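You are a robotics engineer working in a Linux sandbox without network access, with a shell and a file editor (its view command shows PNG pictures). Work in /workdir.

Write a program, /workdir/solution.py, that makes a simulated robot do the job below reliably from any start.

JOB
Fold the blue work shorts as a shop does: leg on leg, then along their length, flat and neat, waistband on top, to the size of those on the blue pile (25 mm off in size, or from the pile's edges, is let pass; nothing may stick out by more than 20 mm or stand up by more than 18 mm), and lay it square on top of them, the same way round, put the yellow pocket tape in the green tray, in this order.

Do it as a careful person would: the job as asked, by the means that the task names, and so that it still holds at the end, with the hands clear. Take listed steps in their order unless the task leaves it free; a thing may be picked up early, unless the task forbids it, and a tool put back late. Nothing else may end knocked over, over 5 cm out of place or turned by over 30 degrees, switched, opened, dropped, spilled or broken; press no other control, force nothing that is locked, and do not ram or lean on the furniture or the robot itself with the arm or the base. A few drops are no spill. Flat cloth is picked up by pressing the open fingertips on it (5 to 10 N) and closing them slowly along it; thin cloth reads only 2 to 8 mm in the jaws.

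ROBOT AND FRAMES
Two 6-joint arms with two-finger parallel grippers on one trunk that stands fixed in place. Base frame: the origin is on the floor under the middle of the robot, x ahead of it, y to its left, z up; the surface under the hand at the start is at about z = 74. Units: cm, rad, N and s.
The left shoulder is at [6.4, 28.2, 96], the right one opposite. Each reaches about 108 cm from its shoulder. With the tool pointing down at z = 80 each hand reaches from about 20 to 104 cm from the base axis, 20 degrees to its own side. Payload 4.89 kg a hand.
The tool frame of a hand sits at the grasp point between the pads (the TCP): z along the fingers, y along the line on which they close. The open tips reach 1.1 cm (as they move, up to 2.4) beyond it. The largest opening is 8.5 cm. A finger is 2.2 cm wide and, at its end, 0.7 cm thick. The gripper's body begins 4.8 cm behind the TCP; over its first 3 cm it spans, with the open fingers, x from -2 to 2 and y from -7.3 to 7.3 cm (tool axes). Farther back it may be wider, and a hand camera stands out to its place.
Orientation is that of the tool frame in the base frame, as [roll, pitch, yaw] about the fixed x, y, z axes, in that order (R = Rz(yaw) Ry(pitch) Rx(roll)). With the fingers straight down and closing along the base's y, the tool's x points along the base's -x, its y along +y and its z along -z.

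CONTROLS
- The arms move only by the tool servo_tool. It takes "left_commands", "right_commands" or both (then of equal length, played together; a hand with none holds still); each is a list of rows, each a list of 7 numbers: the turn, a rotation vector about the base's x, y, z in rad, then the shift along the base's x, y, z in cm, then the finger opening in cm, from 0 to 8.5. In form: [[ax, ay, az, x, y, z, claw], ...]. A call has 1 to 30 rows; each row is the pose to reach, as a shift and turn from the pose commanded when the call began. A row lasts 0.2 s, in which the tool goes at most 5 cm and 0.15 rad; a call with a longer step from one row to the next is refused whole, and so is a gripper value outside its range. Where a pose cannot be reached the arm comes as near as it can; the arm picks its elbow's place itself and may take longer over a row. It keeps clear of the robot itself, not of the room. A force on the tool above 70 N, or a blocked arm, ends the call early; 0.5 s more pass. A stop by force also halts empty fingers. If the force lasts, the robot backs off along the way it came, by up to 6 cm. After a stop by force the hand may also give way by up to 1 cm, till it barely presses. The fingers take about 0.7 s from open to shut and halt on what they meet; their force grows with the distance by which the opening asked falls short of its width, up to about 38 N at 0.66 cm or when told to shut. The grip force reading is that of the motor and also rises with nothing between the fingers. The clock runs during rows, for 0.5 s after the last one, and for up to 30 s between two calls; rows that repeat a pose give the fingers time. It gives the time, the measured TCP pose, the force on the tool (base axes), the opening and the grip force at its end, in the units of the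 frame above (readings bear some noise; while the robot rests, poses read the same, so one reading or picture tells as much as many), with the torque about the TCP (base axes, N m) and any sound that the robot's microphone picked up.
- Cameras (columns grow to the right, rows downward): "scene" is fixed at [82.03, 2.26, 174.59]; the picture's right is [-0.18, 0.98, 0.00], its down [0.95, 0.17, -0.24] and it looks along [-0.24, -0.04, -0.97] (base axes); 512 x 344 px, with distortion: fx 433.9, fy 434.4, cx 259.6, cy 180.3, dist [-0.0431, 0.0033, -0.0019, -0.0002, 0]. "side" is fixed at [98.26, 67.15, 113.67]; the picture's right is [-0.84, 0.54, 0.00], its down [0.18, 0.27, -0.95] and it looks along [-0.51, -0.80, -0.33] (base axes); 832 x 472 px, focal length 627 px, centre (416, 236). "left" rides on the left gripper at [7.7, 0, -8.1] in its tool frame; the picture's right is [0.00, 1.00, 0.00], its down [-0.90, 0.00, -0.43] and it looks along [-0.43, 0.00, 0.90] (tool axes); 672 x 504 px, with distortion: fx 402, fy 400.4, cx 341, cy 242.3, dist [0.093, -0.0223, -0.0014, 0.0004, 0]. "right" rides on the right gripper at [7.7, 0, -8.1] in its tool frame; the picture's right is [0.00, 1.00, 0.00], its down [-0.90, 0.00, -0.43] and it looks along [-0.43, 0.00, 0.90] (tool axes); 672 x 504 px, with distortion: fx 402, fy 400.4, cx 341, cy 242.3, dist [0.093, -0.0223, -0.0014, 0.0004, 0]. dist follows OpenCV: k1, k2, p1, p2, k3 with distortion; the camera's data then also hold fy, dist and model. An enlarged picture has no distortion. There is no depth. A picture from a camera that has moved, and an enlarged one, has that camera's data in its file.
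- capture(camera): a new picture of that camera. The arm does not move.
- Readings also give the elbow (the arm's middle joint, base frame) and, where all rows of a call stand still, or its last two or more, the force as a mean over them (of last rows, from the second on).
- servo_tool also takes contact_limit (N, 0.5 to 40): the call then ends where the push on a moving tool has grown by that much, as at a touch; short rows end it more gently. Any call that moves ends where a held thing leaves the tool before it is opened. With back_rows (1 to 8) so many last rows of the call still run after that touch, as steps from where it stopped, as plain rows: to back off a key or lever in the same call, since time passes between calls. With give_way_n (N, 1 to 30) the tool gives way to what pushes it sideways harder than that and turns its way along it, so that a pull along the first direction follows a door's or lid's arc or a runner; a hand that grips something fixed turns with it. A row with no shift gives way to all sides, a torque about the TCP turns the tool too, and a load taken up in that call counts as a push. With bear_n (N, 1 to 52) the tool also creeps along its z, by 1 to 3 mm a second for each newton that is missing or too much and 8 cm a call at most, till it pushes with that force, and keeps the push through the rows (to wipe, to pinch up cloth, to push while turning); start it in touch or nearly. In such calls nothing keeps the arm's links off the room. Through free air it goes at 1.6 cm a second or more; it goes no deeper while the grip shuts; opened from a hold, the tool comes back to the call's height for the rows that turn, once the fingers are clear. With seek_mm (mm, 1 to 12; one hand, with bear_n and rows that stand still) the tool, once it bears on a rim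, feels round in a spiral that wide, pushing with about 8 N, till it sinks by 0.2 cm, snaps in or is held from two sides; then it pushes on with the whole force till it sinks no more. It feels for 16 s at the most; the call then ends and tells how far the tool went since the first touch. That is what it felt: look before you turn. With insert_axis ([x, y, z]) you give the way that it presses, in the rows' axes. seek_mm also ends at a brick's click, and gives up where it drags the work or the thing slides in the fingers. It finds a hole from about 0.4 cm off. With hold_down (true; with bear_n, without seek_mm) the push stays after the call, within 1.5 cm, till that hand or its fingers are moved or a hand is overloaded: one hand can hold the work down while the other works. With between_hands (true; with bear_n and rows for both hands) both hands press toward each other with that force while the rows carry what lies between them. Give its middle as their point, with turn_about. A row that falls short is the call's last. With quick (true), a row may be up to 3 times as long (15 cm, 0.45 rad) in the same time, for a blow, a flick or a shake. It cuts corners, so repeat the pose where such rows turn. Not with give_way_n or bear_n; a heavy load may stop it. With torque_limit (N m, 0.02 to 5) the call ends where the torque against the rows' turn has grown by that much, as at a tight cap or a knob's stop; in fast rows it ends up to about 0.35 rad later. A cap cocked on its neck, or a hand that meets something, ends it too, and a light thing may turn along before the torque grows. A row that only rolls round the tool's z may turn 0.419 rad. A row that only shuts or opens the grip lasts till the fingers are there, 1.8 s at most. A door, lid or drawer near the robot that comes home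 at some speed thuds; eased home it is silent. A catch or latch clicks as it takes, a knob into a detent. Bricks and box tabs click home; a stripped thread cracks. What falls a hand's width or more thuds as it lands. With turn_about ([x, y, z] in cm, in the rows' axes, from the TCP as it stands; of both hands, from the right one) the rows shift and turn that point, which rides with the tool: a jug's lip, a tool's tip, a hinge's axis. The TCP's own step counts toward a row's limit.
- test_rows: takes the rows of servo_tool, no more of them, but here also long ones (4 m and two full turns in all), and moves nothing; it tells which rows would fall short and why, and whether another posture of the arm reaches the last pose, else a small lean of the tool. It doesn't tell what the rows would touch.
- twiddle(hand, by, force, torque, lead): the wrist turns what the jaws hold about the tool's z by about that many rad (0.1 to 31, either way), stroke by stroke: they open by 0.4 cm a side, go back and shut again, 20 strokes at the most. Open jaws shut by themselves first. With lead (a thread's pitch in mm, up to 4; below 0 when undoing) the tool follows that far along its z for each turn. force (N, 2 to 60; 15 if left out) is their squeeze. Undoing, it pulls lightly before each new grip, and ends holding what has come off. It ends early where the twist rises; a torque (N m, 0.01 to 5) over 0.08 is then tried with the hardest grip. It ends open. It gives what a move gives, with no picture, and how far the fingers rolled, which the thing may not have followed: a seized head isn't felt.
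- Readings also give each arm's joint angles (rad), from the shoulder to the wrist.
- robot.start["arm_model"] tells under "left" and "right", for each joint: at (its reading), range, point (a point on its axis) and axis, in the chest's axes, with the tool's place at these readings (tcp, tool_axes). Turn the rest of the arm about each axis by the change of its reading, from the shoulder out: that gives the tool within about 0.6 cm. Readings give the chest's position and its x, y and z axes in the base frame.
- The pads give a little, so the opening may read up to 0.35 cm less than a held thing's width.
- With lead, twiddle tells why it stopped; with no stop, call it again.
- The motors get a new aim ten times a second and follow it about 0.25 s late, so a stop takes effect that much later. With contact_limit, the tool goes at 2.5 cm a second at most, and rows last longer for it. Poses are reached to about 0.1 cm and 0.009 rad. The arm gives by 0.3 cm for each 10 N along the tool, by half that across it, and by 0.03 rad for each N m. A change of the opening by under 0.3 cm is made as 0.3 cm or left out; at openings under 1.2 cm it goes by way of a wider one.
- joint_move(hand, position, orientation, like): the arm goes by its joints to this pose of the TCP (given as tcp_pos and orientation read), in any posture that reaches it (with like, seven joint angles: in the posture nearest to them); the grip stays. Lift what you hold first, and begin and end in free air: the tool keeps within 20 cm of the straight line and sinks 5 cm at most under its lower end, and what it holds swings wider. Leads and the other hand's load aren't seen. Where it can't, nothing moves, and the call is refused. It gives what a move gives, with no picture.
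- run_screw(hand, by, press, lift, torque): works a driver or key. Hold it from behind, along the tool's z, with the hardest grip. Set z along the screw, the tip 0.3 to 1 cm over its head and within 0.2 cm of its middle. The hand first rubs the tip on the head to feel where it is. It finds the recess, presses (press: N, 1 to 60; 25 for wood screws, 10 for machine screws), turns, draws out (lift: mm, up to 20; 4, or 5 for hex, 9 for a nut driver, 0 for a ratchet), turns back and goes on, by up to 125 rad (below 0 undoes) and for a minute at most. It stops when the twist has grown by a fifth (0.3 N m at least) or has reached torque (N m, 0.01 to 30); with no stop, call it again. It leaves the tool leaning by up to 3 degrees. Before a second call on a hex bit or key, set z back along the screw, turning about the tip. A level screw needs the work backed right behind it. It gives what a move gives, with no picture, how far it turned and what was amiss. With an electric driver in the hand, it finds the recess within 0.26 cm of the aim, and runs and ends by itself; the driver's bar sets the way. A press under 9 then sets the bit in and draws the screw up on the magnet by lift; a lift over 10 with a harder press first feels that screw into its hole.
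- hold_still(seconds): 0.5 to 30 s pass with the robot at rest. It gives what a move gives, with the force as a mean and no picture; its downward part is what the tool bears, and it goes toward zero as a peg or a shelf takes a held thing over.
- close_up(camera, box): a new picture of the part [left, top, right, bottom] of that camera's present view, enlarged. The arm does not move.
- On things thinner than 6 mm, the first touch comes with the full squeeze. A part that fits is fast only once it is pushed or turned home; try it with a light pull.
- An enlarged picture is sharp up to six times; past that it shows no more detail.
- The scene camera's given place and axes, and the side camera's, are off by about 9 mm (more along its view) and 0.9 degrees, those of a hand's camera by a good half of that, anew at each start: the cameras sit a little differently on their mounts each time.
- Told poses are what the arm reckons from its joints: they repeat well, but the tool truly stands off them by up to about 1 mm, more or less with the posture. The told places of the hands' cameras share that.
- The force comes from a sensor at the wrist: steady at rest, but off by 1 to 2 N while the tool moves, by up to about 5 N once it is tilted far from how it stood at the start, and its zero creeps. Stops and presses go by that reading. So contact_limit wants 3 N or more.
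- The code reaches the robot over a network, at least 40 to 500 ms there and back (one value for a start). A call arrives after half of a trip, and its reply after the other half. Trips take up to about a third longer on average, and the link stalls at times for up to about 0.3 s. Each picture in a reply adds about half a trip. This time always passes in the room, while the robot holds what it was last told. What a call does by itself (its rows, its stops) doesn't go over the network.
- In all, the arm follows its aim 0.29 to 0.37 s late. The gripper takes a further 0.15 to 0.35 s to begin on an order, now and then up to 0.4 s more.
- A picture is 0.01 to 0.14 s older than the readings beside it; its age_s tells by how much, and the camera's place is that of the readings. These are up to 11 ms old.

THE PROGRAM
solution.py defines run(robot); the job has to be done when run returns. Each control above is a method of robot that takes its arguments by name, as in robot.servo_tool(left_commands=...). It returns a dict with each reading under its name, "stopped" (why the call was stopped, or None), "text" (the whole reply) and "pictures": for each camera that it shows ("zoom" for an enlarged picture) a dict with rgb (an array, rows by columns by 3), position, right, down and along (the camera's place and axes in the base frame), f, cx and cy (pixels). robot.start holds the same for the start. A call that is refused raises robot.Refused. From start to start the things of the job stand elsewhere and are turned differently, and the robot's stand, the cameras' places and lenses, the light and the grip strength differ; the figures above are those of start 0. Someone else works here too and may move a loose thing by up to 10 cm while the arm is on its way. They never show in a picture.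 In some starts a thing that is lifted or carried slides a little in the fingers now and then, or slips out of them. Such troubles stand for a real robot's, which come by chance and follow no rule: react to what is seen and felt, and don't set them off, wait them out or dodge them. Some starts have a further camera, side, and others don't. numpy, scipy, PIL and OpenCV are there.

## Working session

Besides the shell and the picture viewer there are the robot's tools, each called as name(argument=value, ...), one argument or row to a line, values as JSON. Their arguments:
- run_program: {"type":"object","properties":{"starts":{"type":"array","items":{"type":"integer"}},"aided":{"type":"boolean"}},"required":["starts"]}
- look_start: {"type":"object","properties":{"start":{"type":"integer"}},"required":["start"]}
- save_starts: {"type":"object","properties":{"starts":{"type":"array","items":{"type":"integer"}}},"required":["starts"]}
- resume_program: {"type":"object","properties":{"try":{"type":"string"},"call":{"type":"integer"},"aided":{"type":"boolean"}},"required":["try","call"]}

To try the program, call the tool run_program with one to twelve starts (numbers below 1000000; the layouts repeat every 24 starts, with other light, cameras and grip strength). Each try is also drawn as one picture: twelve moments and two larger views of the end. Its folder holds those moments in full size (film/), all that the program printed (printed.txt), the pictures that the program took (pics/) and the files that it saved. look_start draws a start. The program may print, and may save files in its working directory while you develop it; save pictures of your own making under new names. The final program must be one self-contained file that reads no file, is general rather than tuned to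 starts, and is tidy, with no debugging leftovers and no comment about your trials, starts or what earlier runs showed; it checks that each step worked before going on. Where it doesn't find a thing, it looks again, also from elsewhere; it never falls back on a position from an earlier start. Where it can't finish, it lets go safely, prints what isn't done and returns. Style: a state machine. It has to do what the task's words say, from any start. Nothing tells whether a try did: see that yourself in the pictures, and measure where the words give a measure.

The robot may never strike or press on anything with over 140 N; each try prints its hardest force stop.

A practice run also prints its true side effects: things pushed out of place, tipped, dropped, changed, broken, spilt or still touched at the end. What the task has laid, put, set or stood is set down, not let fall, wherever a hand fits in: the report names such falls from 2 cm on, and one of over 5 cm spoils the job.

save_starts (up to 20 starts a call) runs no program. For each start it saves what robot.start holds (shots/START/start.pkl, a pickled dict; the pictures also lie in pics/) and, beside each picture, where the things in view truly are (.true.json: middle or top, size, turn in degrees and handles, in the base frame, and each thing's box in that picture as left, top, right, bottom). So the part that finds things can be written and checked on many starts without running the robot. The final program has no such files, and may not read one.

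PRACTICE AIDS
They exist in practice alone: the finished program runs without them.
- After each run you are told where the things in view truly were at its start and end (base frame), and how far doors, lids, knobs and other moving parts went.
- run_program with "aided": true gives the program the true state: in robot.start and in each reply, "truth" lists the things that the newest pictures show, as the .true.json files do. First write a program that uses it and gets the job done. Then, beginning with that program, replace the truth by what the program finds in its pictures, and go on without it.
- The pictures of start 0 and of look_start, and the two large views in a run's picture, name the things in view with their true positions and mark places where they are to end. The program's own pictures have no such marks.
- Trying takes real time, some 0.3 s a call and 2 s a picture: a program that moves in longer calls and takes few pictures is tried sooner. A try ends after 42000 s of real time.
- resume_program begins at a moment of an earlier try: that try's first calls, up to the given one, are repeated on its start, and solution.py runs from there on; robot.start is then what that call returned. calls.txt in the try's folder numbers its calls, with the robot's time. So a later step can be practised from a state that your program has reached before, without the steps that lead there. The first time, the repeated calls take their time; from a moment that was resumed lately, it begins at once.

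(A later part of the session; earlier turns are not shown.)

```bash
cd /workdir/dev; wc -l *.py; cat core.py
```

```text
   563 core.py
   480 core_e4.py
    36 dbg.py
    14 e1.py
    38 e2.py
     7 e3.py
   123 e4.py
   129 e5.py
    18 geo.py
    25 kin.py
    60 lib0.py
   138 mock.py
    15 mont.py
    59 off.py
   290 skills.py
   208 skills_e4.py
    21 t1.py
    32 t2.py
    13 v1.py
    19 v2.py
    17 v3.py
  2305 total
from collections import namedtuple

import cv2
import numpy as np
from scipy.ndimage import map_coordinates
from scipy.optimize import least_squares
from scipy.spatial.transform import Rotation

HANDS = ("left", "right")
TABLE_Z = 74.0
UP = np.array([0.0, 0.0, 1.0])
DOWN = np.diag([-1.0, 1.0, -1.0])
WIDE = 8.5
FINGERTIP = 2.4

WAIST, BAND, RISE, HIP, LENGTH = 37.6, 4.0, 28.7, 27.3, 46.5
HALF_SHORTS = np.array([(0.0, 0.0), (0.0, WAIST / 2), (-27.0, HIP), (-LENGTH, 29.7), (-LENGTH, 5.5), (-RISE, 0.0)])
PILE_SIZE = np.array([27.8, 31.7])
PILE_TOP = TABLE_Z + 3.2
PILE_OUTLINE = np.array([(0.1, -0.4), (26.8, 0.0), (26.8, 19.0), (23.0, 19.0), (19.3, 21.2), (19.4, 28.8),
                         (18.0, 28.9), (17.9, 30.4), (4.0, 29.0), (0.1, 27.3)])


# ---------------------------------------------------------------- geometry

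def unit(v):
    v = np.asarray(v, float)
    return v / max(np.linalg.norm(v), 1e-9)


def dist(a, b):
    return float(np.linalg.norm(np.asarray(a, float) - b))


def mix(a, b, share):
    return a + share * (b - a)


def heading(v):
    return float(np.degrees(np.arctan2(v[1], v[0])))


def direction(degrees):
    return np.array([np.cos(np.radians(degrees)), np.sin(np.radians(degrees))])


def left_of(v):
    return np.array([-v[1], v[0]])


def wrap(degrees, period=360.0):
    return (degrees + period / 2) % period - period / 2


def at(xy, z):
    return np.array([xy[0], xy[1], z], float)


def turn(axis, degrees):
    return Rotation.from_rotvec(unit(axis) * np.radians(degrees)).as_matrix()


def tool(yaw, tilt=0.0, towards=None):
    """Fingers down and turned by yaw, then their tips swung by tilt towards a heading."""
    axis = at(-left_of(direction(yaw if towards is None else towards)), 0.0)
    return turn(axis, tilt) @ turn(UP, yaw) @ DOWN


class Arm:
    """Closed-form reach and link positions of one arm."""

    OFFSET, UPPER, FORE, WRIST, TOOL = 13.3, 42.5, 39.2, 10.0, 24.2

    def __init__(self, start, hand):
        self.side = 1.0 if hand == "left" else -1.0
        self.base = np.add(start["arm_model"][hand]["point"][0], start["chest position"])

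    def azimuth(self, pos):
        d = np.asarray(pos[:2], float) - self.base[:2]
        return heading(d) + self.side * np.degrees(np.arcsin(self.OFFSET / max(np.linalg.norm(d), 14.0)))

    def wrist(self, pos, rot):
        centre = pos - self.TOOL * rot[:, 2]
        normal = at(left_of(direction(self.azimuth(centre))), 0.0)
        axis = unit(np.cross(rot[:, 2], normal))
        return centre, normal, axis, centre - self.WRIST * axis + self.side * self.OFFSET * normal

    def reaches(self, pos, rot, spare=1.5):
        _, normal, axis, wrist = self.wrist(pos, rot)
        return (22.0 < dist(wrist, self.base) < self.UPPER + self.FORE - spare
                and abs(normal @ rot[:, 2]) < 0.9 and axis @ rot[:, 0] < 0.9)

    def leaning(self, tip, rot):
        """The pose with the shut fingertips at tip, swung outward from rot as little as the reach asks."""
        axis = at(-left_of(direction(self.azimuth(tip))), 0.0)
        for tilt in np.arange(0.0, 100.0, 2.5):
            leaned = turn(axis, tilt) @ rot
            if leaned[2, 2] < 0.2 and self.reaches(tip - FINGERTIP * leaned[:, 2], leaned):
                return Pose(tip - FINGERTIP * leaned[:, 2], leaned)
        return None

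    def spheres(self, pos, rot):
        """Centres and radii of balls that cover the arm and its hand."""
        centre, normal, axis, wrist = self.wrist(pos, rot)
        line, span = unit(wrist - self.base), dist(wrist, self.base)
        along = (self.UPPER ** 2 - self.FORE ** 2 + span ** 2) / (2 * span)
        elbow = self.base + along * line + np.sqrt(max(self.UPPER ** 2 - along ** 2, 0)) * np.cross(line, normal)
        inward = -self.side * self.OFFSET * normal
        links = [(self.base + inward, elbow + inward, 7.5), (elbow + inward, elbow, 7.5), (elbow, wrist, 6.5),
                 (wrist, wrist + inward, 6.5), (wrist + inward - 3 * axis, centre, 6.5),
                 (centre - 3 * rot[:, 2], pos - 12 * rot[:, 2], 6.0),
                 (pos + rot @ [0, -5, -7], pos + rot @ [0, 5, -7], 4.0),
                 (pos + rot @ [0, -4, -1], pos + rot @ [0, 4, -1], 3.0),
                 (pos + rot @ [4, 0, -12], pos + rot @ [8, 0, -9], 4.0)]
        parts = [np.linspace([*a, r], [*b, r], int(dist(a, b) / 3) + 2) for a, b, r in links]
        return np.vstack(parts)


# ---------------------------------------------------------------- motion

class Trouble(Exception):
    """A step did not go as planned; the state machine decides how to go on."""


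class Pose(namedtuple("Pose", "pos rot grip", defaults=(None, None, None))):

    @property
    def tip(self):
        return self.pos + FINGERTIP * self.rot[:, 2]


class Move:
    """Rows of 0.2 s for one or both hands, put together leg by leg and then played."""

    def __init__(self, body):
        self.body = body
        self.rows = [dict(body.aim)]
        self.hands = set()

    def end(self, hand):
        return self.rows[-1][hand]

    def to(self, goals, step=4.5, rows=1, smooth=False):
        """A straight leg to the goals; what a goal leaves out stays as it is."""
        legs = {}
        for hand, goal in goals.items():
            start = self.end(hand)
            shift = np.zeros(3) if goal.pos is None else goal.pos - start.pos
            spin = np.zeros(3) if goal.rot is None else Rotation.from_matrix(goal.rot @ start.rot.T).as_rotvec()
            legs[hand] = start, shift, spin, 0.0 if goal.grip is None else goal.grip - start.grip
            rows = max(rows, np.linalg.norm(shift) / step, np.linalg.norm(spin) / (0.03 * max(step, 4.5)))
        count = int(np.ceil(rows * (1.5 if smooth else 1.0) - 1e-6))
        for s in np.arange(1, count + 1) / count:
            s = s * s * (3 - 2 * s) if smooth else s
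            self.rows.append({**self.rows[-1], **{
                hand: Pose(start.pos + s * shift, Rotation.from_rotvec(s * spin).as_matrix() @ start.rot, start.grip + s * widen)
                for hand, (start, shift, spin, widen) in legs.items()}})
        self.hands.update(goals)
        return self

    def shift(self, hands, by, grip=None, **pace):
        return self.to({h: Pose(self.end(h).pos + by, None, grip) for h in hands}, **pace)

    def wait(self, rows):
        """Creeps upward, as rows that stand still would each wait for the fingers."""
        return self.shift(self.hands, 0.05 * rows * UP, rows=rows)

    def play(self, **options):
        """Returns why the robot stopped early, or None."""
        body = self.body
        for first in range(1, len(self.rows), 30):
            part, commands, quick = self.rows[first:first + 30], {}, False
            for hand in self.hands:
                base = body.aim[hand]
                rows = [[*Rotation.from_matrix(row[hand].rot @ base.rot.T).as_rotvec(), *(row[hand].pos - base.pos),
                         np.clip(row[hand].grip, 0.0, WIDE)] for row in part]
                steps = np.diff([[0.0] * 7] + rows, axis=0)
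                quick |= bool(np.linalg.norm(steps[:, 3:6], axis=1).max() > 4.98
                              or np.linalg.norm(steps[:, :3], axis=1).max() > 0.149)
                commands[hand + "_commands"] = np.round(rows, 4).tolist()
            body.state = body.robot.servo_tool(**commands, **options, **({"quick": True} if quick else {}))
            for hand in self.hands:
                body.aim[hand] = Pose(body.pos(hand), body.rot(hand), part[-1][hand].grip)
            if body.state["stopped"]:
                return body.state["stopped"]
            if any(dist(body.pos(h), part[-1][h].pos) > 2.5 or dist(body.rot(h), part[-1][h].rot) > 0.12 for h in self.hands):
                return "an arm fell short"
        return None


class Body:
    """The robot's two hands: where they are, and what they see."""

    CAMERA = np.array([7.7, 0.0, -8.1])
    SIGHT = 15.5

    def __init__(self, robot):
        self.robot = robot
        self.state = robot.start
        self.arm = {h: Arm(robot.start, h) for h in HANDS}
        self.aim = {h: Pose(self.pos(h), self.rot(h), WIDE if self.opening(h) > 1.6 else 0.0) for h in HANDS}

    def pos(self, hand):
        return np.array(self.state[hand + "_tcp_pos"], float)

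    def rot(self, hand):
        return Rotation.from_euler("xyz", self.state[hand + "_orientation"]).as_matrix()

    def opening(self, hand):
        return self.state[hand + "_opening"]

    def move(self):
        return Move(self)

    def gap(self, poses):
        """The least distance between the two arms."""
        a, b = (self.arm[h].spheres(poses[h].pos, poses[h].rot) for h in HANDS)
        return float((np.linalg.norm(a[:, None, :3] - b[:, :3], axis=2) - a[:, None, 3] - b[:, 3]).min())

    def viewpoint(self, hand, target, distance, yaw=None, least=0.0):
        """The most upright pose from which the camera sees a place on the table clear of the fingers."""
        arm = self.arm[hand]
        azimuth = arm.azimuth(target)
        side = at(left_of(direction(azimuth if yaw is None else yaw)), 0.0)
        for slant in np.radians(np.arange(least, 70.0, 4.0)):
            sight = at(np.sin(slant) * direction(azimuth), -np.cos(slant))
            y = unit(side - (side @ sight) * sight)
            z = turn(y, self.SIGHT) @ sight
            rot = np.column_stack([np.cross(y, z), y, z])
            pos = at(target, TABLE_Z) - distance * sight - rot @ self.CAMERA
            if arm.reaches(pos, rot):
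                return Pose(pos, rot, WIDE)
        raise Trouble("no view of that place")

    def capture(self, camera):
        """A picture, with the parts that the robot itself hides marked."""
        pic = dict(self.robot.capture(camera=camera)["pictures"][camera])
        pic["hidden"] = robot_mask(pic, camera, {h: (self.arm[h], self.pos(h), self.rot(h), self.opening(h)) for h in HANDS})
        return pic


# ---------------------------------------------------------------- pictures

def project(pic, points):
    d = np.asarray(points, np.float32) - np.float32(pic["position"])
    depth = d @ np.float32(pic["along"])
    safe = np.maximum(depth, 0.5)
    x, y = d @ np.float32(pic["right"]) / safe, d @ np.float32(pic["down"]) / safe
    k1, k2, p1, p2, _ = pic.get("dist", np.zeros(5))
    r2 = np.minimum(x * x + y * y, 1.5)
    gain = 1 + r2 * (k1 + r2 * k2)
    u = pic["cx"] + pic["f"] * (x * gain + 2 * p1 * x * y + p2 * (r2 + 2 * x * x))
    v = pic["cy"] + pic.get("fy", pic["f"]) * (y * gain + 2 * p2 * x * y + p1 * (r2 + 2 * y * y))
    return np.stack([u, v], -1).astype(np.float32), depth


def robot_mask(pic, camera, hands):
    mask = np.zeros(pic["rgb"].shape[:2], np.uint8)
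    for hand, (arm, pos, rot, opening) in hands.items():
        if hand == camera:
            for side in (-1, 1):
                inner = opening / 2 - 0.25
                finger = [(x, side * y, z) for x in (-1.4, 1.4) for y, z in
                          ((inner, 2.5 - 0.017 * opening ** 2), (inner + 1.5, 2.5 - 0.017 * opening ** 2),
                           (inner + 3.6, -3.5), (inner - 0.6, -5.0), (inner + 3.6, -5.0))]
                pixels, _ = project(pic, pos + np.array(finger) @ rot.T)
                cv2.fillConvexPoly(mask, cv2.convexHull(pixels.astype(np.int32)), 1)
        else:
            balls = arm.spheres(pos, rot)
            for pixel, depth, radius in zip(*project(pic, balls[:, :3]), balls[:, 3]):
                if depth > 8.0:
                    cv2.circle(mask, (int(pixel[0]), int(pixel[1])), int(1.15 * pic["f"] * radius / depth), 1, -1)
    return mask.astype(bool)


class Grid:
    """Square cells over the table's plane: columns run along x, rows along y."""

    CELL = 0.25
    ORIGIN = np.array([5.0, -80.0])
    SHAPE = (660, 540)
    XY = ORIGIN + CELL * np.dstack(np.meshgrid(np.arange(SHAPE[1]), np.arange(SHAPE[0])))

    @classmethod
    def cells(cls, xy):
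        return np.round((np.asarray(xy) - cls.ORIGIN) / cls.CELL).astype(np.int32)

    @classmethod
    def fill(cls, polygon):
        return cv2.fillPoly(np.zeros(cls.SHAPE, np.uint8), [cls.cells(polygon)], 1).astype(bool)

    @classmethod
    def read(cls, image, xy):
        c = cls.cells(xy)
        return image[np.clip(c[..., 1], 0, cls.SHAPE[0] - 1), np.clip(c[..., 0], 0, cls.SHAPE[1] - 1)]

    @classmethod
    def sample(cls, image, xy):
        return map_coordinates(image, ((np.asarray(xy) - cls.ORIGIN) / cls.CELL).T[::-1], order=1, mode="nearest").T

    @classmethod
    def morph(cls, mask, operation, radius):
        size = 2 * int(round(radius / cls.CELL)) + 1
        disc = cv2.getStructuringElement(cv2.MORPH_ELLIPSE, (size, size))
        return cv2.morphologyEx(mask.astype(np.uint8), operation, disc).astype(bool)

    @classmethod
    def depth(cls, mask):
        """How far each cell lies inside the mask."""
        return cls.CELL * cv2.distanceTransform(mask.astype(np.uint8), cv2.DIST_L2, 5)

    @classmethod
    def outside(cls, mask):
        """A function that gives how far points lie outside the mask; inside, it is below zero."""
        field = cls.depth(~mask) - cls.depth(mask)
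        return lambda xy: cls.sample(field, xy)

    @classmethod
    def area(cls, mask):
        return float(mask.sum()) * cls.CELL ** 2

    @classmethod
    def blobs(cls, mask, least):
        """Connected parts of at least that area, the largest first, with their holes filled."""
        found, _ = cv2.findContours(mask.astype(np.uint8), cv2.RETR_EXTERNAL, cv2.CHAIN_APPROX_SIMPLE)
        found = sorted((c for c in found if cv2.contourArea(c) * cls.CELL ** 2 >= least), key=cv2.contourArea, reverse=True)
        return [cv2.fillPoly(np.zeros(cls.SHAPE, np.uint8), [c], 1).astype(bool) for c in found]

    @classmethod
    def outline(cls, mask):
        found, _ = cv2.findContours(mask.astype(np.uint8), cv2.RETR_EXTERNAL, cv2.CHAIN_APPROX_NONE)
        return cls.ORIGIN + cls.CELL * max(found, key=cv2.contourArea)[:, 0]


class TopView:
    """A picture laid onto a level plane, with its colours taken relative to the table's."""

    def __init__(self, pic, z=TABLE_Z, table=None):
        pixels, depth = project(pic, np.dstack([Grid.XY, np.full(Grid.SHAPE, z)]))
        self.eye = np.asarray(pic["position"], float)
        self.rgb = cv2.remap(pic["rgb"], pixels, None, cv2.INTER_LINEAR)
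        free = np.uint8(~pic["hidden"])
        free[:2] = free[-2:] = free[:, :2] = free[:, -2:] = 0
        self.seen = cv2.remap(free, pixels, None, cv2.INTER_NEAREST).astype(bool) & (depth > 1.0)
        colour = np.log(cv2.GaussianBlur(self.rgb.astype(np.float32), (0, 0), 0.8) + 3.0)
        where = self.seen if table is None else self.seen & table
        samples = colour[where][::7] if where.sum() > 700 else colour.reshape(-1, 3)[::7]
        warm = 2 * samples[:, 0] - samples[:, 2]
        white = np.median(samples[warm >= np.percentile(warm, 85)], axis=0)
        colour -= white
        self.light = colour[..., 0]
        self.green = colour[..., 1] - colour[..., 0]
        self.blue = colour[..., 2] - colour[..., 0]
        grey = np.log(cv2.GaussianBlur(pic["rgb"].astype(np.float32).sum(2), (0, 0), 0.7) + 10.0)
        self.grey = cv2.GaussianBlur(cv2.remap(grey, pixels, None, cv2.INTER_LINEAR), (0, 0), 0.8)

    def trace(self, start, end, stray):
        """Follows the dark line that runs about from start to end; gives its points and how plain each is."""
        across = left_of(unit(end - start))
        strip = (np.linspace(start, end, int(dist(start, end) / 0.5) + 1)[:, None]
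                 + np.arange(-stray - 0.25, stray + 0.26, 0.25)[:, None] * across)
        gain = np.clip((np.diff(Grid.sample(self.grey, strip), 2, axis=1) - 0.012) / 0.02, 0.0, 1.5)
        gain *= Grid.read(self.seen, strip[:, 1:-1])
        total, steps = gain[0], []
        for row in gain[1:]:
            ways = np.array([np.r_[-np.inf, total[:-1]] - 0.3, total, np.r_[total[1:], -np.inf] - 0.3])
            total = ways.max(0) + row
            steps.append(ways.argmax(0) - 1)
        path = [int(total.argmax())]
        for step in steps[::-1]:
            path.insert(0, path[0] + step[path[0]])
        index = np.arange(len(gain))
        return strip[index, np.add(path, 1)], np.minimum(gain[index, path], 1.0)

    def table(self):
        return self.seen & (self.light > -0.42) & (np.abs(self.blue) < 0.12) & (np.abs(self.green) < 0.07)

    def cloth(self):
        return (self.seen & (self.blue - 0.2 * self.light > 0.3) & (self.blue > -0.1) & (self.light < -0.3)
                & (self.green < 0.72 * self.blue + 0.08))

    def yellow(self):
        return self.seen & (self.blue < -0.55) & (self.green < 0.1) & (self.green > -0.4) & (self.light > -0.9)

    def tray(self):
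        return self.seen & (self.green > 0.4) & (self.green - self.blue > 0.3)


def cloth_in(views):
    """Cells that some view shows as cloth and none as bare table."""
    return np.any([v.cloth() for v in views], axis=0) & ~np.any([v.table() for v in views], axis=0)


def best_span(values):
    """First and last index of the run with the largest sum."""
    total = np.r_[0.0, np.cumsum(values)]
    last = int(np.argmax(total - np.minimum.accumulate(total)))
    return int(np.argmin(total[:last + 1])), last


class Table:
    """The rectangle of the table top; inward points from its near edge to its far edge."""

    def __init__(self, views):
        votes = np.zeros(Grid.SHAPE, np.float32)
        for v in views:
            plain = v.table()
            votes += np.where(plain, np.clip(1.4 + 5 * v.light, -0.3, 1), np.where(v.cloth() | v.tray(), -0.05, -1.0)) * v.seen
        votes = np.clip(votes, -1, 1) - 0.02
        parts = Grid.blobs(Grid.morph(votes > 0.5, cv2.MORPH_OPEN, 1.5), 1500.0)
        if not parts:
            raise Trouble("the table is not in view")
        (cx, cy), (w, h), angle = cv2.minAreaRect(Grid.outline(parts[0]).astype(np.float32))
        angle += 90.0 if w > h else 0.0
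        angle += 180.0 if direction(angle) @ (cx, cy) < 0 else 0.0
        fits = [self.fit(votes, np.array([cx, cy]), angle + change) for change in np.arange(-6.0, 6.1, 1.0)]
        _, self.yaw, self.middle, self.half = max(fits, key=lambda f: f[0])
        self.yaw = wrap(self.yaw)
        self.inward = direction(self.yaw)
        self.across = left_of(self.inward)
        self.mask = self.clearance(Grid.XY) > 0.0

    @staticmethod
    def fit(votes, middle, yaw):
        steps = np.arange(-80.0, 80.0, 0.5)
        axes = np.array([direction(yaw), left_of(direction(yaw))])
        cut = Grid.read(votes, middle + steps[:, None, None] * axes[0] + steps[None, :, None] * axes[1])
        rows, cols = (130, 190), (90, 230)
        for _ in range(3):
            rows = best_span(cut[:, cols[0]:cols[1]].sum(1))
            cols = best_span(cut[rows[0]:rows[1]].sum(0))
        spans = np.array([rows, cols]) * 0.5 - 80.25
        return cut[rows[0]:rows[1], cols[0]:cols[1]].sum(), yaw, middle + spans.mean(1) @ axes, np.diff(spans)[:, 0] / 2

    def clearance(self, xy):
        """How far a point lies inside the nearest edge."""
        d = np.asarray(xy) - self.middle
        return np.minimum(self.half[0] - np.abs(d @ self.inward), self.half[1] - np.abs(d @ self.across))


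def inward_at(mask, point, radius=5.0):
    inside = Grid.XY[mask]
    return unit(inside[np.linalg.norm(inside - point, axis=1) < radius].mean(0) - point)


def corners(mask, radius=4.0):
    """Convex corners of an outline, the sharpest first, as (tip, inward direction, opening angle)."""
    size = 2 * int(radius / Grid.CELL) + 1
    disc = cv2.getStructuringElement(cv2.MORPH_ELLIPSE, (size, size)).astype(np.float32)
    line = Grid.outline(mask)
    angle = 360.0 * Grid.read(cv2.filter2D(mask.astype(np.float32), -1, disc / disc.sum()), line)
    found = []
    for k in np.argsort(angle):
        if angle[k] > 150.0:
            break
        if all(dist(line[k], tip) > 1.5 * radius for tip, _, _ in found):
            found.append((line[k], inward_at(mask, line[k]), float(angle[k])))
    return found


def find_tape(pic, table):
    """The middle of the tape, if all of it is in the picture."""
    view = TopView(pic, TABLE_Z + 2.6, table.mask)
    parts = Grid.blobs(Grid.morph(view.yellow() & (table.clearance(Grid.XY) > -2.0), cv2.MORPH_CLOSE, 0.5), 8.0)
    if not parts or Grid.area(parts[0]) > 50.0 or not view.seen[Grid.morph(parts[0], cv2.MORPH_DILATE, 0.5)].all():
        return None
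    label = parts[0] & (view.light < -0.7) & (view.blue > -0.3)
    return Grid.XY[label if Grid.area(label) > 2.0 else parts[0]].mean(0)


def find_tray(pic, table):
    """Middle of the tray and the heading of its long side."""
    view = TopView(pic, TABLE_Z + 1.9, table.mask)
    parts = Grid.blobs(Grid.morph(view.tray() & (table.clearance(Grid.XY) > -2.0), cv2.MORPH_CLOSE, 0.5), 70.0)
    if not parts or not view.seen[Grid.morph(parts[0], cv2.MORPH_DILATE, 0.5)].all():
        return None
    middle, (w, h), angle = cv2.minAreaRect(Grid.outline(parts[0]).astype(np.float32))
    return np.array(middle), angle + (90.0 if h > w else 0.0)


class Frame:
    """Axes of shorts that lie on the table: a runs along their length, b to the right of it."""

    def __init__(self, origin, yaw):
        self.origin, self.yaw = np.asarray(origin, float), yaw
        self.a = direction(yaw)
        self.b = -left_of(self.a)

    def place(self, ab):
        return self.origin + np.asarray(ab, float) @ np.array([self.a, self.b])

    def local(self, xy):
        return (np.asarray(xy) - self.origin) @ np.array([self.a, self.b]).T


def patch(a_range, b_range, count=8):
    return np.array([(a, b) for a in np.linspace(*a_range, count) for b in np.linspace(*b_range, count)])


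def along_outline(polygon, spacing=1.0):
    ends = zip(polygon, np.roll(polygon, -1, axis=0))
    return np.vstack([np.linspace(p, q, int(dist(p, q) / spacing) + 1, endpoint=False) for p, q in ends])


def find_pile(views, table):
    """The pile's frame, from the corner where its fold meets its straight side."""
    cloth = Grid.morph(cloth_in(views) & (table.clearance(Grid.XY) > -2.0), cv2.MORPH_CLOSE, 0.5)
    votes = (cloth.astype(np.float32) - (np.any([v.table() for v in views], axis=0) & ~cloth))[::4, ::4]
    middle, best = PILE_SIZE / 2, (-np.inf,)
    for yaw in range(0, 360, 6):
        shape = np.round(Frame((25, 25), yaw).place(PILE_OUTLINE - middle) * 16).astype(np.int32)
        inside = cv2.fillPoly(np.zeros((51, 51), np.uint8), [shape], 1, shift=4)
        ring = cv2.dilate(inside, np.ones((5, 5), np.uint8)) - inside
        score = cv2.filter2D(votes, -1, (inside / inside.sum() - ring / ring.sum()).astype(np.float32) / 2)
        cell = np.unravel_index(np.argmax(score), score.shape)
        best = max(best, (score[cell], yaw, *Grid.XY[::4, ::4][cell]))
    if best[0] < 0.7:
        return None
    outside, rim = Grid.outside(cloth), along_outline(PILE_OUTLINE) - middle
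    fit = least_squares(lambda p: outside(Frame(p[1:], p[0]).place(rim)), best[1:], loss="cauchy", f_scale=0.5, diff_step=1e-3).x
    return Frame(Frame(fit[1:], fit[0]).place(-middle), wrap(fit[0]))


def edge_along(mask, start, way, most):
    """How far one goes from start before leaving the mask."""
    steps = np.arange(0.0, most, 0.1)
    inside = Grid.read(mask, start + steps[:, None] * way)
    return most if inside.all() else float(steps[np.argmin(inside)])


def find_waist(views, mask):
    """The two corners of a waistband that lies stretched out, and the frame at its middle."""
    outside, found = Grid.outside(mask), corners(mask, 2.5)
    best = (0.0, None)
    for left in found:
        for right in found:
            width = dist(left[0], right[0])
            if not WAIST - 8.0 < width < WAIST + 3.0:
                continue
            frame = Frame((left[0] + right[0]) / 2, heading(left[0] - right[0]) - 90.0)
            across = np.linspace(-0.42, 0.42, 15) * width
            if (outside(frame.place([(-3.5, b) for b in across])).max() > 0.0
                    or outside(frame.place([(3.5, b) for b in across])).min() < 0.0):
                continue
            band = max(v.trace(*frame.place([(-4.5, across[0]), (-4.5, across[-1])]), 2.25)[1].mean() for v in views)
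            seam = max(v.trace(*frame.place([(-6.5, 0.0), (-22.0, 0.0)]), 4.0)[1].mean() for v in views)
            score = band + 0.5 * seam - 0.02 * abs(width - WAIST)
            if band > 0.6 and score > best[0]:
                best = (score, (left, right, frame), band, seam)
    return best


def find_seat(view, mask, guess):
    """The frame at the middle of the waist's edge, along the centre seam, and the distance to the crotch."""
    points, plain = view.trace(*guess.place([(-7.0, 0.0), (-RISE + 2.0, 0.0)]), 5.0)
    if plain.mean() < 0.6:
        return None
    local = guess.local(points)
    slope, offset = np.polyfit(local[:, 0], local[:, 1], 1, w=plain)
    frame = Frame(guess.place((0.0, offset)), guess.yaw - np.degrees(np.arctan(slope)))
    middle = frame.place((-14.0, 0.0))
    ahead, behind = edge_along(mask, middle, frame.a, 20.0), edge_along(mask, middle, -frame.a, 22.0)
    return Frame(middle + ahead * frame.a, frame.yaw), ahead + behind, plain.mean()
```

```bash
cd /workdir/dev; cat skills.py
```

```text
# ---------------------------------------------------------------- skills

Pinch = namedtuple("Pinch", "cost yaw pose")


class Worker:
    """What the robot knows of the table, and the handling steps that the job is made of."""

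    REACH = 99.0
    CLEAR_Z = TABLE_Z + 14.0
    PINCH_OPENING = 4.5
    TAPE_Z = TABLE_Z + 2.5
    NEAREST = 34.0

    def __init__(self, robot):
        self.body = Body(robot)
        self.arm = self.body.arm
        self.table = self.pile = self.tray = self.tape = self.shorts = None
        self.twist = {}

    # -- moving about

    def above(self, hand, pose, height):
        """The pose raised, and drawn in as far as the reach asks."""
        pos = pose.pos + height * UP
        inward = at(unit((self.arm[hand].base - pos)[:2]), 0.0)
        for _ in range(12):
            if not self.arm[hand].reaches(pos, pose.rot):
                pos = pos + inward
        return pose._replace(pos=pos)

    def travel(self, goals, move=None):
        move = move or self.body.move()
        low = {h: self.above(h, move.end(h), self.CLEAR_Z - move.end(h).pos[2]) for h in goals
               if move.end(h).pos[2] < self.CLEAR_Z - 2.0}
        return (move.to(low, step=6.0) if low else move).to(goals, step=10.0)

    def aside(self, hand):
        return Pose(np.array([44.0, 46.0 * self.arm[hand].side, 116.0]), DOWN, WIDE)

    def run_move(self, move, **options):
        stopped = move.play(**options)
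        if stopped:
            raise Trouble(stopped)

    # -- looking

    def look(self, goals, move=None):
        self.run_move(self.travel(goals, move).wait(1))
        return [self.body.capture(hand) for hand in goals]

    def look_over(self, centre, move=None, distance=62.0):
        return self.look({h: self.body.viewpoint(h, centre + (0.0, 15.0 * self.arm[h].side), distance, 0.0) for h in HANDS}, move)

    def views(self, pics, height):
        return [TopView(pic, TABLE_Z + height, self.table.mask) for pic in pics]

    def find_shorts(self, pics):
        pile = Grid.morph(Grid.fill(self.pile.place(PILE_OUTLINE)), cv2.MORPH_DILATE, 2.0)
        cloth = cloth_in(self.views(pics, 0.7)) & (self.table.clearance(Grid.XY) > -0.5) & ~pile
        parts = Grid.blobs(Grid.morph(Grid.morph(cloth, cv2.MORPH_CLOSE, 0.5), cv2.MORPH_OPEN, 0.5), 100.0)
        if not parts:
            raise Trouble("the shorts are not in view")
        self.shorts = parts[0]
        return self.shorts

    def things(self, tape=True):
        """Where the pile, the tray and the tape lie."""
        tray = Frame(*self.tray).place([(-7.0, -4.3), (7.0, -4.3), (7.0, 4.3), (-7.0, 4.3)])
        mask = Grid.fill(self.pile.place(PILE_OUTLINE)) | Grid.fill(tray)
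        return mask | (np.linalg.norm(Grid.XY - self.tape, axis=2) < 3.5) if tape else mask

    def survey_table(self):
        pics = []
        for x, z, tilt in ((46.0, 128.0, -12.0), (58.0, 134.0, 18.0)):
            pics += self.look({h: Pose(np.array([x, 27.0 * self.arm[h].side, z]), tool(0.0, tilt), WIDE) for h in HANDS})
        self.table = self.table or Table([TopView(pic) for pic in pics])
        self.pile = find_pile(self.views(pics, 2.6), self.table)
        self.tray = next(filter(None, (find_tray(pic, self.table) for pic in pics[::-1])), None)
        self.tape = next((t for t in (find_tape(pic, self.table) for pic in pics) if t is not None), None)
        return pics

    # -- the tape

    def tape_pose(self, hand, xy, yaw, z):
        pos = at(xy, z)
        azimuth = self.arm[hand].azimuth(pos)
        yaw = azimuth + wrap(yaw - azimuth, 180.0)
        return next((Pose(pos, rot) for rot in (tool(yaw, tilt) for tilt in range(0, 31, 5)) if self.arm[hand].reaches(pos, rot)), None)

    def take_tape(self, hand, yaw):
        pic, = self.look({hand: self.body.viewpoint(hand, self.tape, 32.0)})
        found = find_tape(pic, self.table)
        if found is None:
            raise Trouble("the tape is not where it was")
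        self.tape = found
        pose = self.tape_pose(hand, self.tape, yaw, self.TAPE_Z)
        self.run_move(self.travel({hand: self.above(hand, pose, 9.0)}).to({hand: self.above(hand, pose, 3.0)}, step=3.0))
        self.run_move(self.body.move().to({hand: pose}, step=1.0), contact_limit=10.0)
        self.run_move(self.body.move().to({hand: Pose(grip=3.8)}))
        if not 4.2 < self.body.opening(hand) < 6.6:
            raise Trouble("the tape is not in the fingers")

    def parking_place(self):
        """Free table within both hands' reach, as far to the pile's side as can be."""
        places = Grid.XY[::2, ::2].reshape(-1, 2)
        fit = (self.table.clearance(places) > 5.0) & (Grid.outside(self.things(tape=False))(places) > 7.0)
        fit &= Grid.outside(self.shorts)(places) > 8.0
        for hand in HANDS:
            fit &= np.linalg.norm(places - self.arm[hand].base[:2], axis=1) < 89.0
        fit &= (places - self.tray[0]) @ self.table.across > 0.0
        if not fit.any():
            raise Trouble("there is no place to put the tape aside")
        return places[fit][np.argmin(places[fit] @ (self.table.across + 0.5 * self.table.inward))]

    def carry_tape(self, hand, target, yaw):
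        """Carries the tape low along the near edge, rising only over what is in the way."""
        start = self.body.pos(hand)[:2]
        bend = start + ((target - start) @ self.table.inward) * self.table.inward
        bend = bend + 0.25 * (target - bend)
        bend = bend if self.table.clearance(bend) > 4.0 else (start + target) / 2
        route = np.vstack([np.linspace(p, q, int(dist(p, q) / 4.0) + 2)[1:] for p, q in ((start, bend), (bend, target))])
        near = Grid.outside(self.things(tape=False) | self.shorts)(route)
        move = self.body.move().shift([hand], 1.4 * UP)
        for xy, room in zip(route, near):
            move.to({hand: self.tape_pose(hand, xy, yaw, self.TAPE_Z + np.clip(8.5 - room, 1.4, 11.0))}, step=6.0)
        return move

    # -- cloth

    def pinch_at(self, hand, xy, yaw, slack=0, height=0.0, opening=PINCH_OPENING, flip=False):
        """Open fingertips pressed on the cloth at xy, closing across the heading yaw or nearly so."""
        arm, options = self.arm[hand], []
        azimuth = arm.azimuth(xy)
        for change in range(-slack, slack + 1, 15):
            turned = azimuth + wrap(yaw + change - azimuth, 180.0)
            own = turned + (180.0 if flip else 0.0)
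            for tilt in range(0, 41, 5):
                sin, cos = np.sin(np.radians(tilt)), np.cos(np.radians(tilt))
                reach = FINGERTIP - 0.017 * opening ** 2
                pose = Pose(at(xy - (reach - 1.0) * sin * direction(turned), TABLE_Z + height + 0.3 + reach * cos + 0.9 * sin),
                            tool(own, tilt, turned), opening)
                if arm.reaches(pose.pos, pose.rot):
                    options.append(Pinch(tilt + 0.4 * abs(change), own, pose))
                    break
        return min(options, key=lambda option: option.cost) if options else None

    def pinch(self, pinches, move=None, lift=7.0, ease=0.0):
        """Pinches the cloth up; tells whether every hand got some."""
        poses = {h: p.pose for h, p in pinches.items()}
        move = self.travel({h: self.above(h, p, 11.0) for h, p in poses.items()}, move)
        move.to({h: self.above(h, p, 2.5) for h, p in poses.items()}, step=4.3).to(poses, rows=2).to(poses)
        move.shift(poses, 0.2 * UP, grip=0.0, rows=4).shift(poses, 0.2 * UP, rows=4)
        middle = np.mean([p.pos for p in poses.values()], axis=0)
        move.to({h: self.above(h, Pose(p.pos + ease * unit(middle - p.pos), p.rot, 0.0), lift) for h, p in poses.items()}, step=2.5)
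        self.run_move(move)
        self.note_twist(pinches)
        return all(self.holds(hand) for hand in poses)

    def note_twist(self, pinches):
        line = heading(self.tips()["left"] - self.tips()["right"])
        self.twist.update({h: p.yaw - line for h, p in pinches.items()})

    def tips(self):
        return {h: Pose(self.body.pos(h), self.body.rot(h)).tip for h in HANDS}

    def span(self):
        return dist(*self.tips().values())

    def holds(self, hand):
        return self.body.aim[hand].grip == 0.0 and self.body.opening(hand) > 0.09

    def check_holds(self):
        if not all(self.holds(hand) for hand in HANDS):
            raise Trouble("the cloth slipped out")

    def let_go(self, move, hands, opening=5.5):
        """Opens, rising by as much as a slanted hand's lower finger sinks."""
        move.to({h: Pose(move.end(h).pos + (0.1 + opening / 2 * abs(move.end(h).rot[2, 1])) * UP, None, opening) for h in hands}, rows=2)
        return move.shift(hands, 0.15 * UP, rows=3)

    def held_at(self, hand, tip, yaw, tilt=0.0, towards=None):
        """The pose of a hand that holds cloth, turned with it as far as the wrist allows."""
        azimuth = self.arm[hand].azimuth(tip)
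        yaw = azimuth + np.clip(wrap(yaw - azimuth), -145.0, 145.0)
        return self.arm[hand].leaning(tip, tool(yaw, tilt, azimuth if towards is None else towards))

    def pair(self, tips, tilt=0.0, towards=None):
        """Both hands holding cloth with their fingertips there, or None where one cannot reach."""
        line = heading(tips["left"] - tips["right"])
        poses = {h: self.held_at(h, tips[h], line + self.twist[h], tilt, towards) for h in HANDS}
        return poses if all(poses.values()) else None

    def abreast(self, frame, ahead, span, height):
        return {h: at(frame.place((ahead, -self.arm[h].side * span / 2)), TABLE_Z + height) for h in HANDS}

    def carry(self, move, goals, step=5.0):
        """Takes both hands to the goals with an easy start and stop, keeping the cloth between them taut."""
        starts = {h: move.end(h) for h in HANDS}
        spins = {h: Rotation.from_matrix(goals[h].rot @ starts[h].rot.T).as_rotvec() for h in HANDS}
        middles = [(p["left"].tip + p["right"].tip) / 2 for p in (starts, goals)]
        lines = [p["left"].tip - p["right"].tip for p in (starts, goals)]
        rows = max(max(dist(starts[h].tip, goals[h].tip) / step, np.linalg.norm(spins[h]) / (0.035 * step)) for h in HANDS)
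        for s in np.linspace(0.0, 1.0, int(1.5 * rows) + 3)[1:-1]:
            s = s * s * (3 - 2 * s)
            half = unit(mix(*lines, s)) * mix(*np.linalg.norm(lines, axis=1), s) / 2
            poses = {h: self.arm[h].leaning(mix(*middles, s) + self.arm[h].side * half,
                                            Rotation.from_rotvec(s * spins[h]).as_matrix() @ starts[h].rot) for h in HANDS}
            if all(poses.values()):
                move.to(poses, step=12.0)
        return move.to(goals, step=12.0)

    def drape_path(self, ends, drag, depth, run, tilt=0.0, towards=None, hover=2.0):
        """Poses that lay hanging cloth down by drawing it along the heading drag, till the fingertips are at ends."""
        way = at(direction(drag), 0.0)
        lead = {h: ends[h] @ way - min(end @ way for end in ends.values()) for h in HANDS}
        most, path = max(lead.values()), []
        for left in np.linspace(1.0, 0.0, int(np.hypot(depth + most, run + most) / 4.6) + 2):
            rise = {h: max(left * (depth + most) - most + lead[h], 0.0) for h in HANDS}
            path.append(self.pair({h: ends[h] + (rise[h] + hover) * UP - (rise[h] + left * (run - depth)) * way for h in HANDS}, tilt, towards))
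        return path + [self.pair(ends, tilt, towards)]

    def longest_drape(self, ends, drag, depth, run, **manner):
        """The path with the longest run that the arms can make."""
        for run in np.arange(run, 0.0, -2.0):
            path = self.drape_path(ends, drag, depth, run, **manner)
            if all(path) and all(pose.tip[0] > self.NEAREST for pose in path[0].values()) and self.body.gap(path[0]) > -1.0:
                return path, run
        raise Trouble("the arms cannot lay the cloth there")

    def follow(self, move, path):
        for poses in path:
            move.to(poses, step=7.0)
        return move

    def best_frame(self, yaws, lies, sweeps, reaches, liking):
        """The frame in which the cloth stays on the table, passes clear of things and is within reach."""
        origins = Grid.XY[::8, ::8].reshape(-1, 2)
        origins = origins[(self.table.clearance(origins) > 2.0) & (origins[:, 0] < 106.0)]
        off, things = self.table.clearance(Grid.XY) < 1.0, Grid.morph(self.things(), cv2.MORPH_DILATE, 2.5)
        best = (np.inf,)
        for yaw in yaws:
            frame = Frame((0.0, 0.0), yaw)
            cost = liking(origins, yaw) + 400.0 * Grid.read(things, origins[:, None] + frame.place(sweeps)).mean(1)
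            for points, weight in lies:
                cost += weight * Grid.read(off, origins[:, None] + frame.place(points)).mean(1)
            for hand, point, limit in reaches:
                over = np.linalg.norm(origins + frame.place(point) - self.arm[hand].base[:2], axis=1) - limit
                cost += 0.25 * np.maximum(over + 10.0, 0.0) + 3.0 * np.maximum(over, 0.0)
            best = min(best, (cost.min(), yaw, *origins[np.argmin(cost)]))
        return Frame(best[2:], best[1]), best[0]

    def plan_lay(self, span, width, depth):
        """The frame, at the middle of the held edge, in which cloth of that size is best laid out."""
        mids = Grid.XY[::8, ::8].reshape(-1, 2)
        mids = mids[(self.table.clearance(mids) > 3.0) & (mids[:, 0] < self.REACH)]
        harm = (self.table.clearance(Grid.XY) < 1.0) + 3.0 * Grid.morph(self.things(), cv2.MORPH_DILATE, 3.0)
        shape = np.array([(u * depth, v * (span + u * (width - span))) for u in np.linspace(0, 1, 7) for v in np.linspace(-0.55, 0.55, 11)])
        best = (np.inf,)
        for yaw in self.table.yaw + np.arange(-45.0, 76.0, 15.0):
            frame = Frame((0.0, 0.0), yaw)
            cost = 150.0 * Grid.read(harm, mids[:, None] + frame.place(shape)).mean(1) + 0.05 * abs(yaw)
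            cost += 0.3 * np.maximum(44.0 - mids[:, 0], 0.0) + 0.05 * np.abs(mids[:, 1])
            for hand in HANDS:
                end = mids - self.arm[hand].side * span / 2 * frame.b
                cost += 3.0 * np.maximum(3.5 - self.table.clearance(end), 0.0)
                cost += 0.6 * np.maximum(np.linalg.norm(end + (depth + 3.0) * frame.a - self.arm[hand].base[:2], axis=1) - self.REACH, 0.0)
                cost += 3.0 * np.maximum(np.linalg.norm(end - self.arm[hand].base[:2], axis=1) - self.REACH + 6.0, 0.0)
            best = min(best, (cost.min(), yaw, *mids[np.argmin(cost)]))
        return Frame(best[2:], best[1])

    def farthest(self, frame, span, height, most):
        return next((ahead for ahead in np.arange(most, -20.0, -1.0) if self.pair(self.abreast(frame, ahead + 2.0, span, height))), 0.0)

    def tighten(self, most):
        """Draws the hands apart till the cloth is taut; returns the span."""
        tips = self.tips()
        half = unit(tips["left"] - tips["right"]) * (most - self.span()) / 2
        self.body.move().to({h: Pose(self.body.pos(h) + self.arm[h].side * half) for h in HANDS}, step=1.0).play(contact_limit=4.0)
        self.check_holds()
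        return self.span()

    def lay(self, frame, span, height):
        """Swings the hanging cloth out and draws it back onto the table."""
        far = self.farthest(frame, span, height, height + 5.0)
        move = self.body.move().to(self.pair(self.abreast(frame, far, span, height), 25.0), step=7.5)
        move.to(self.pair(self.abreast(frame, 3.0, span, 3.1)), step=5.5)
        return move.to(self.pair(self.abreast(frame, 0.0, span, 0.7)), rows=2)
```

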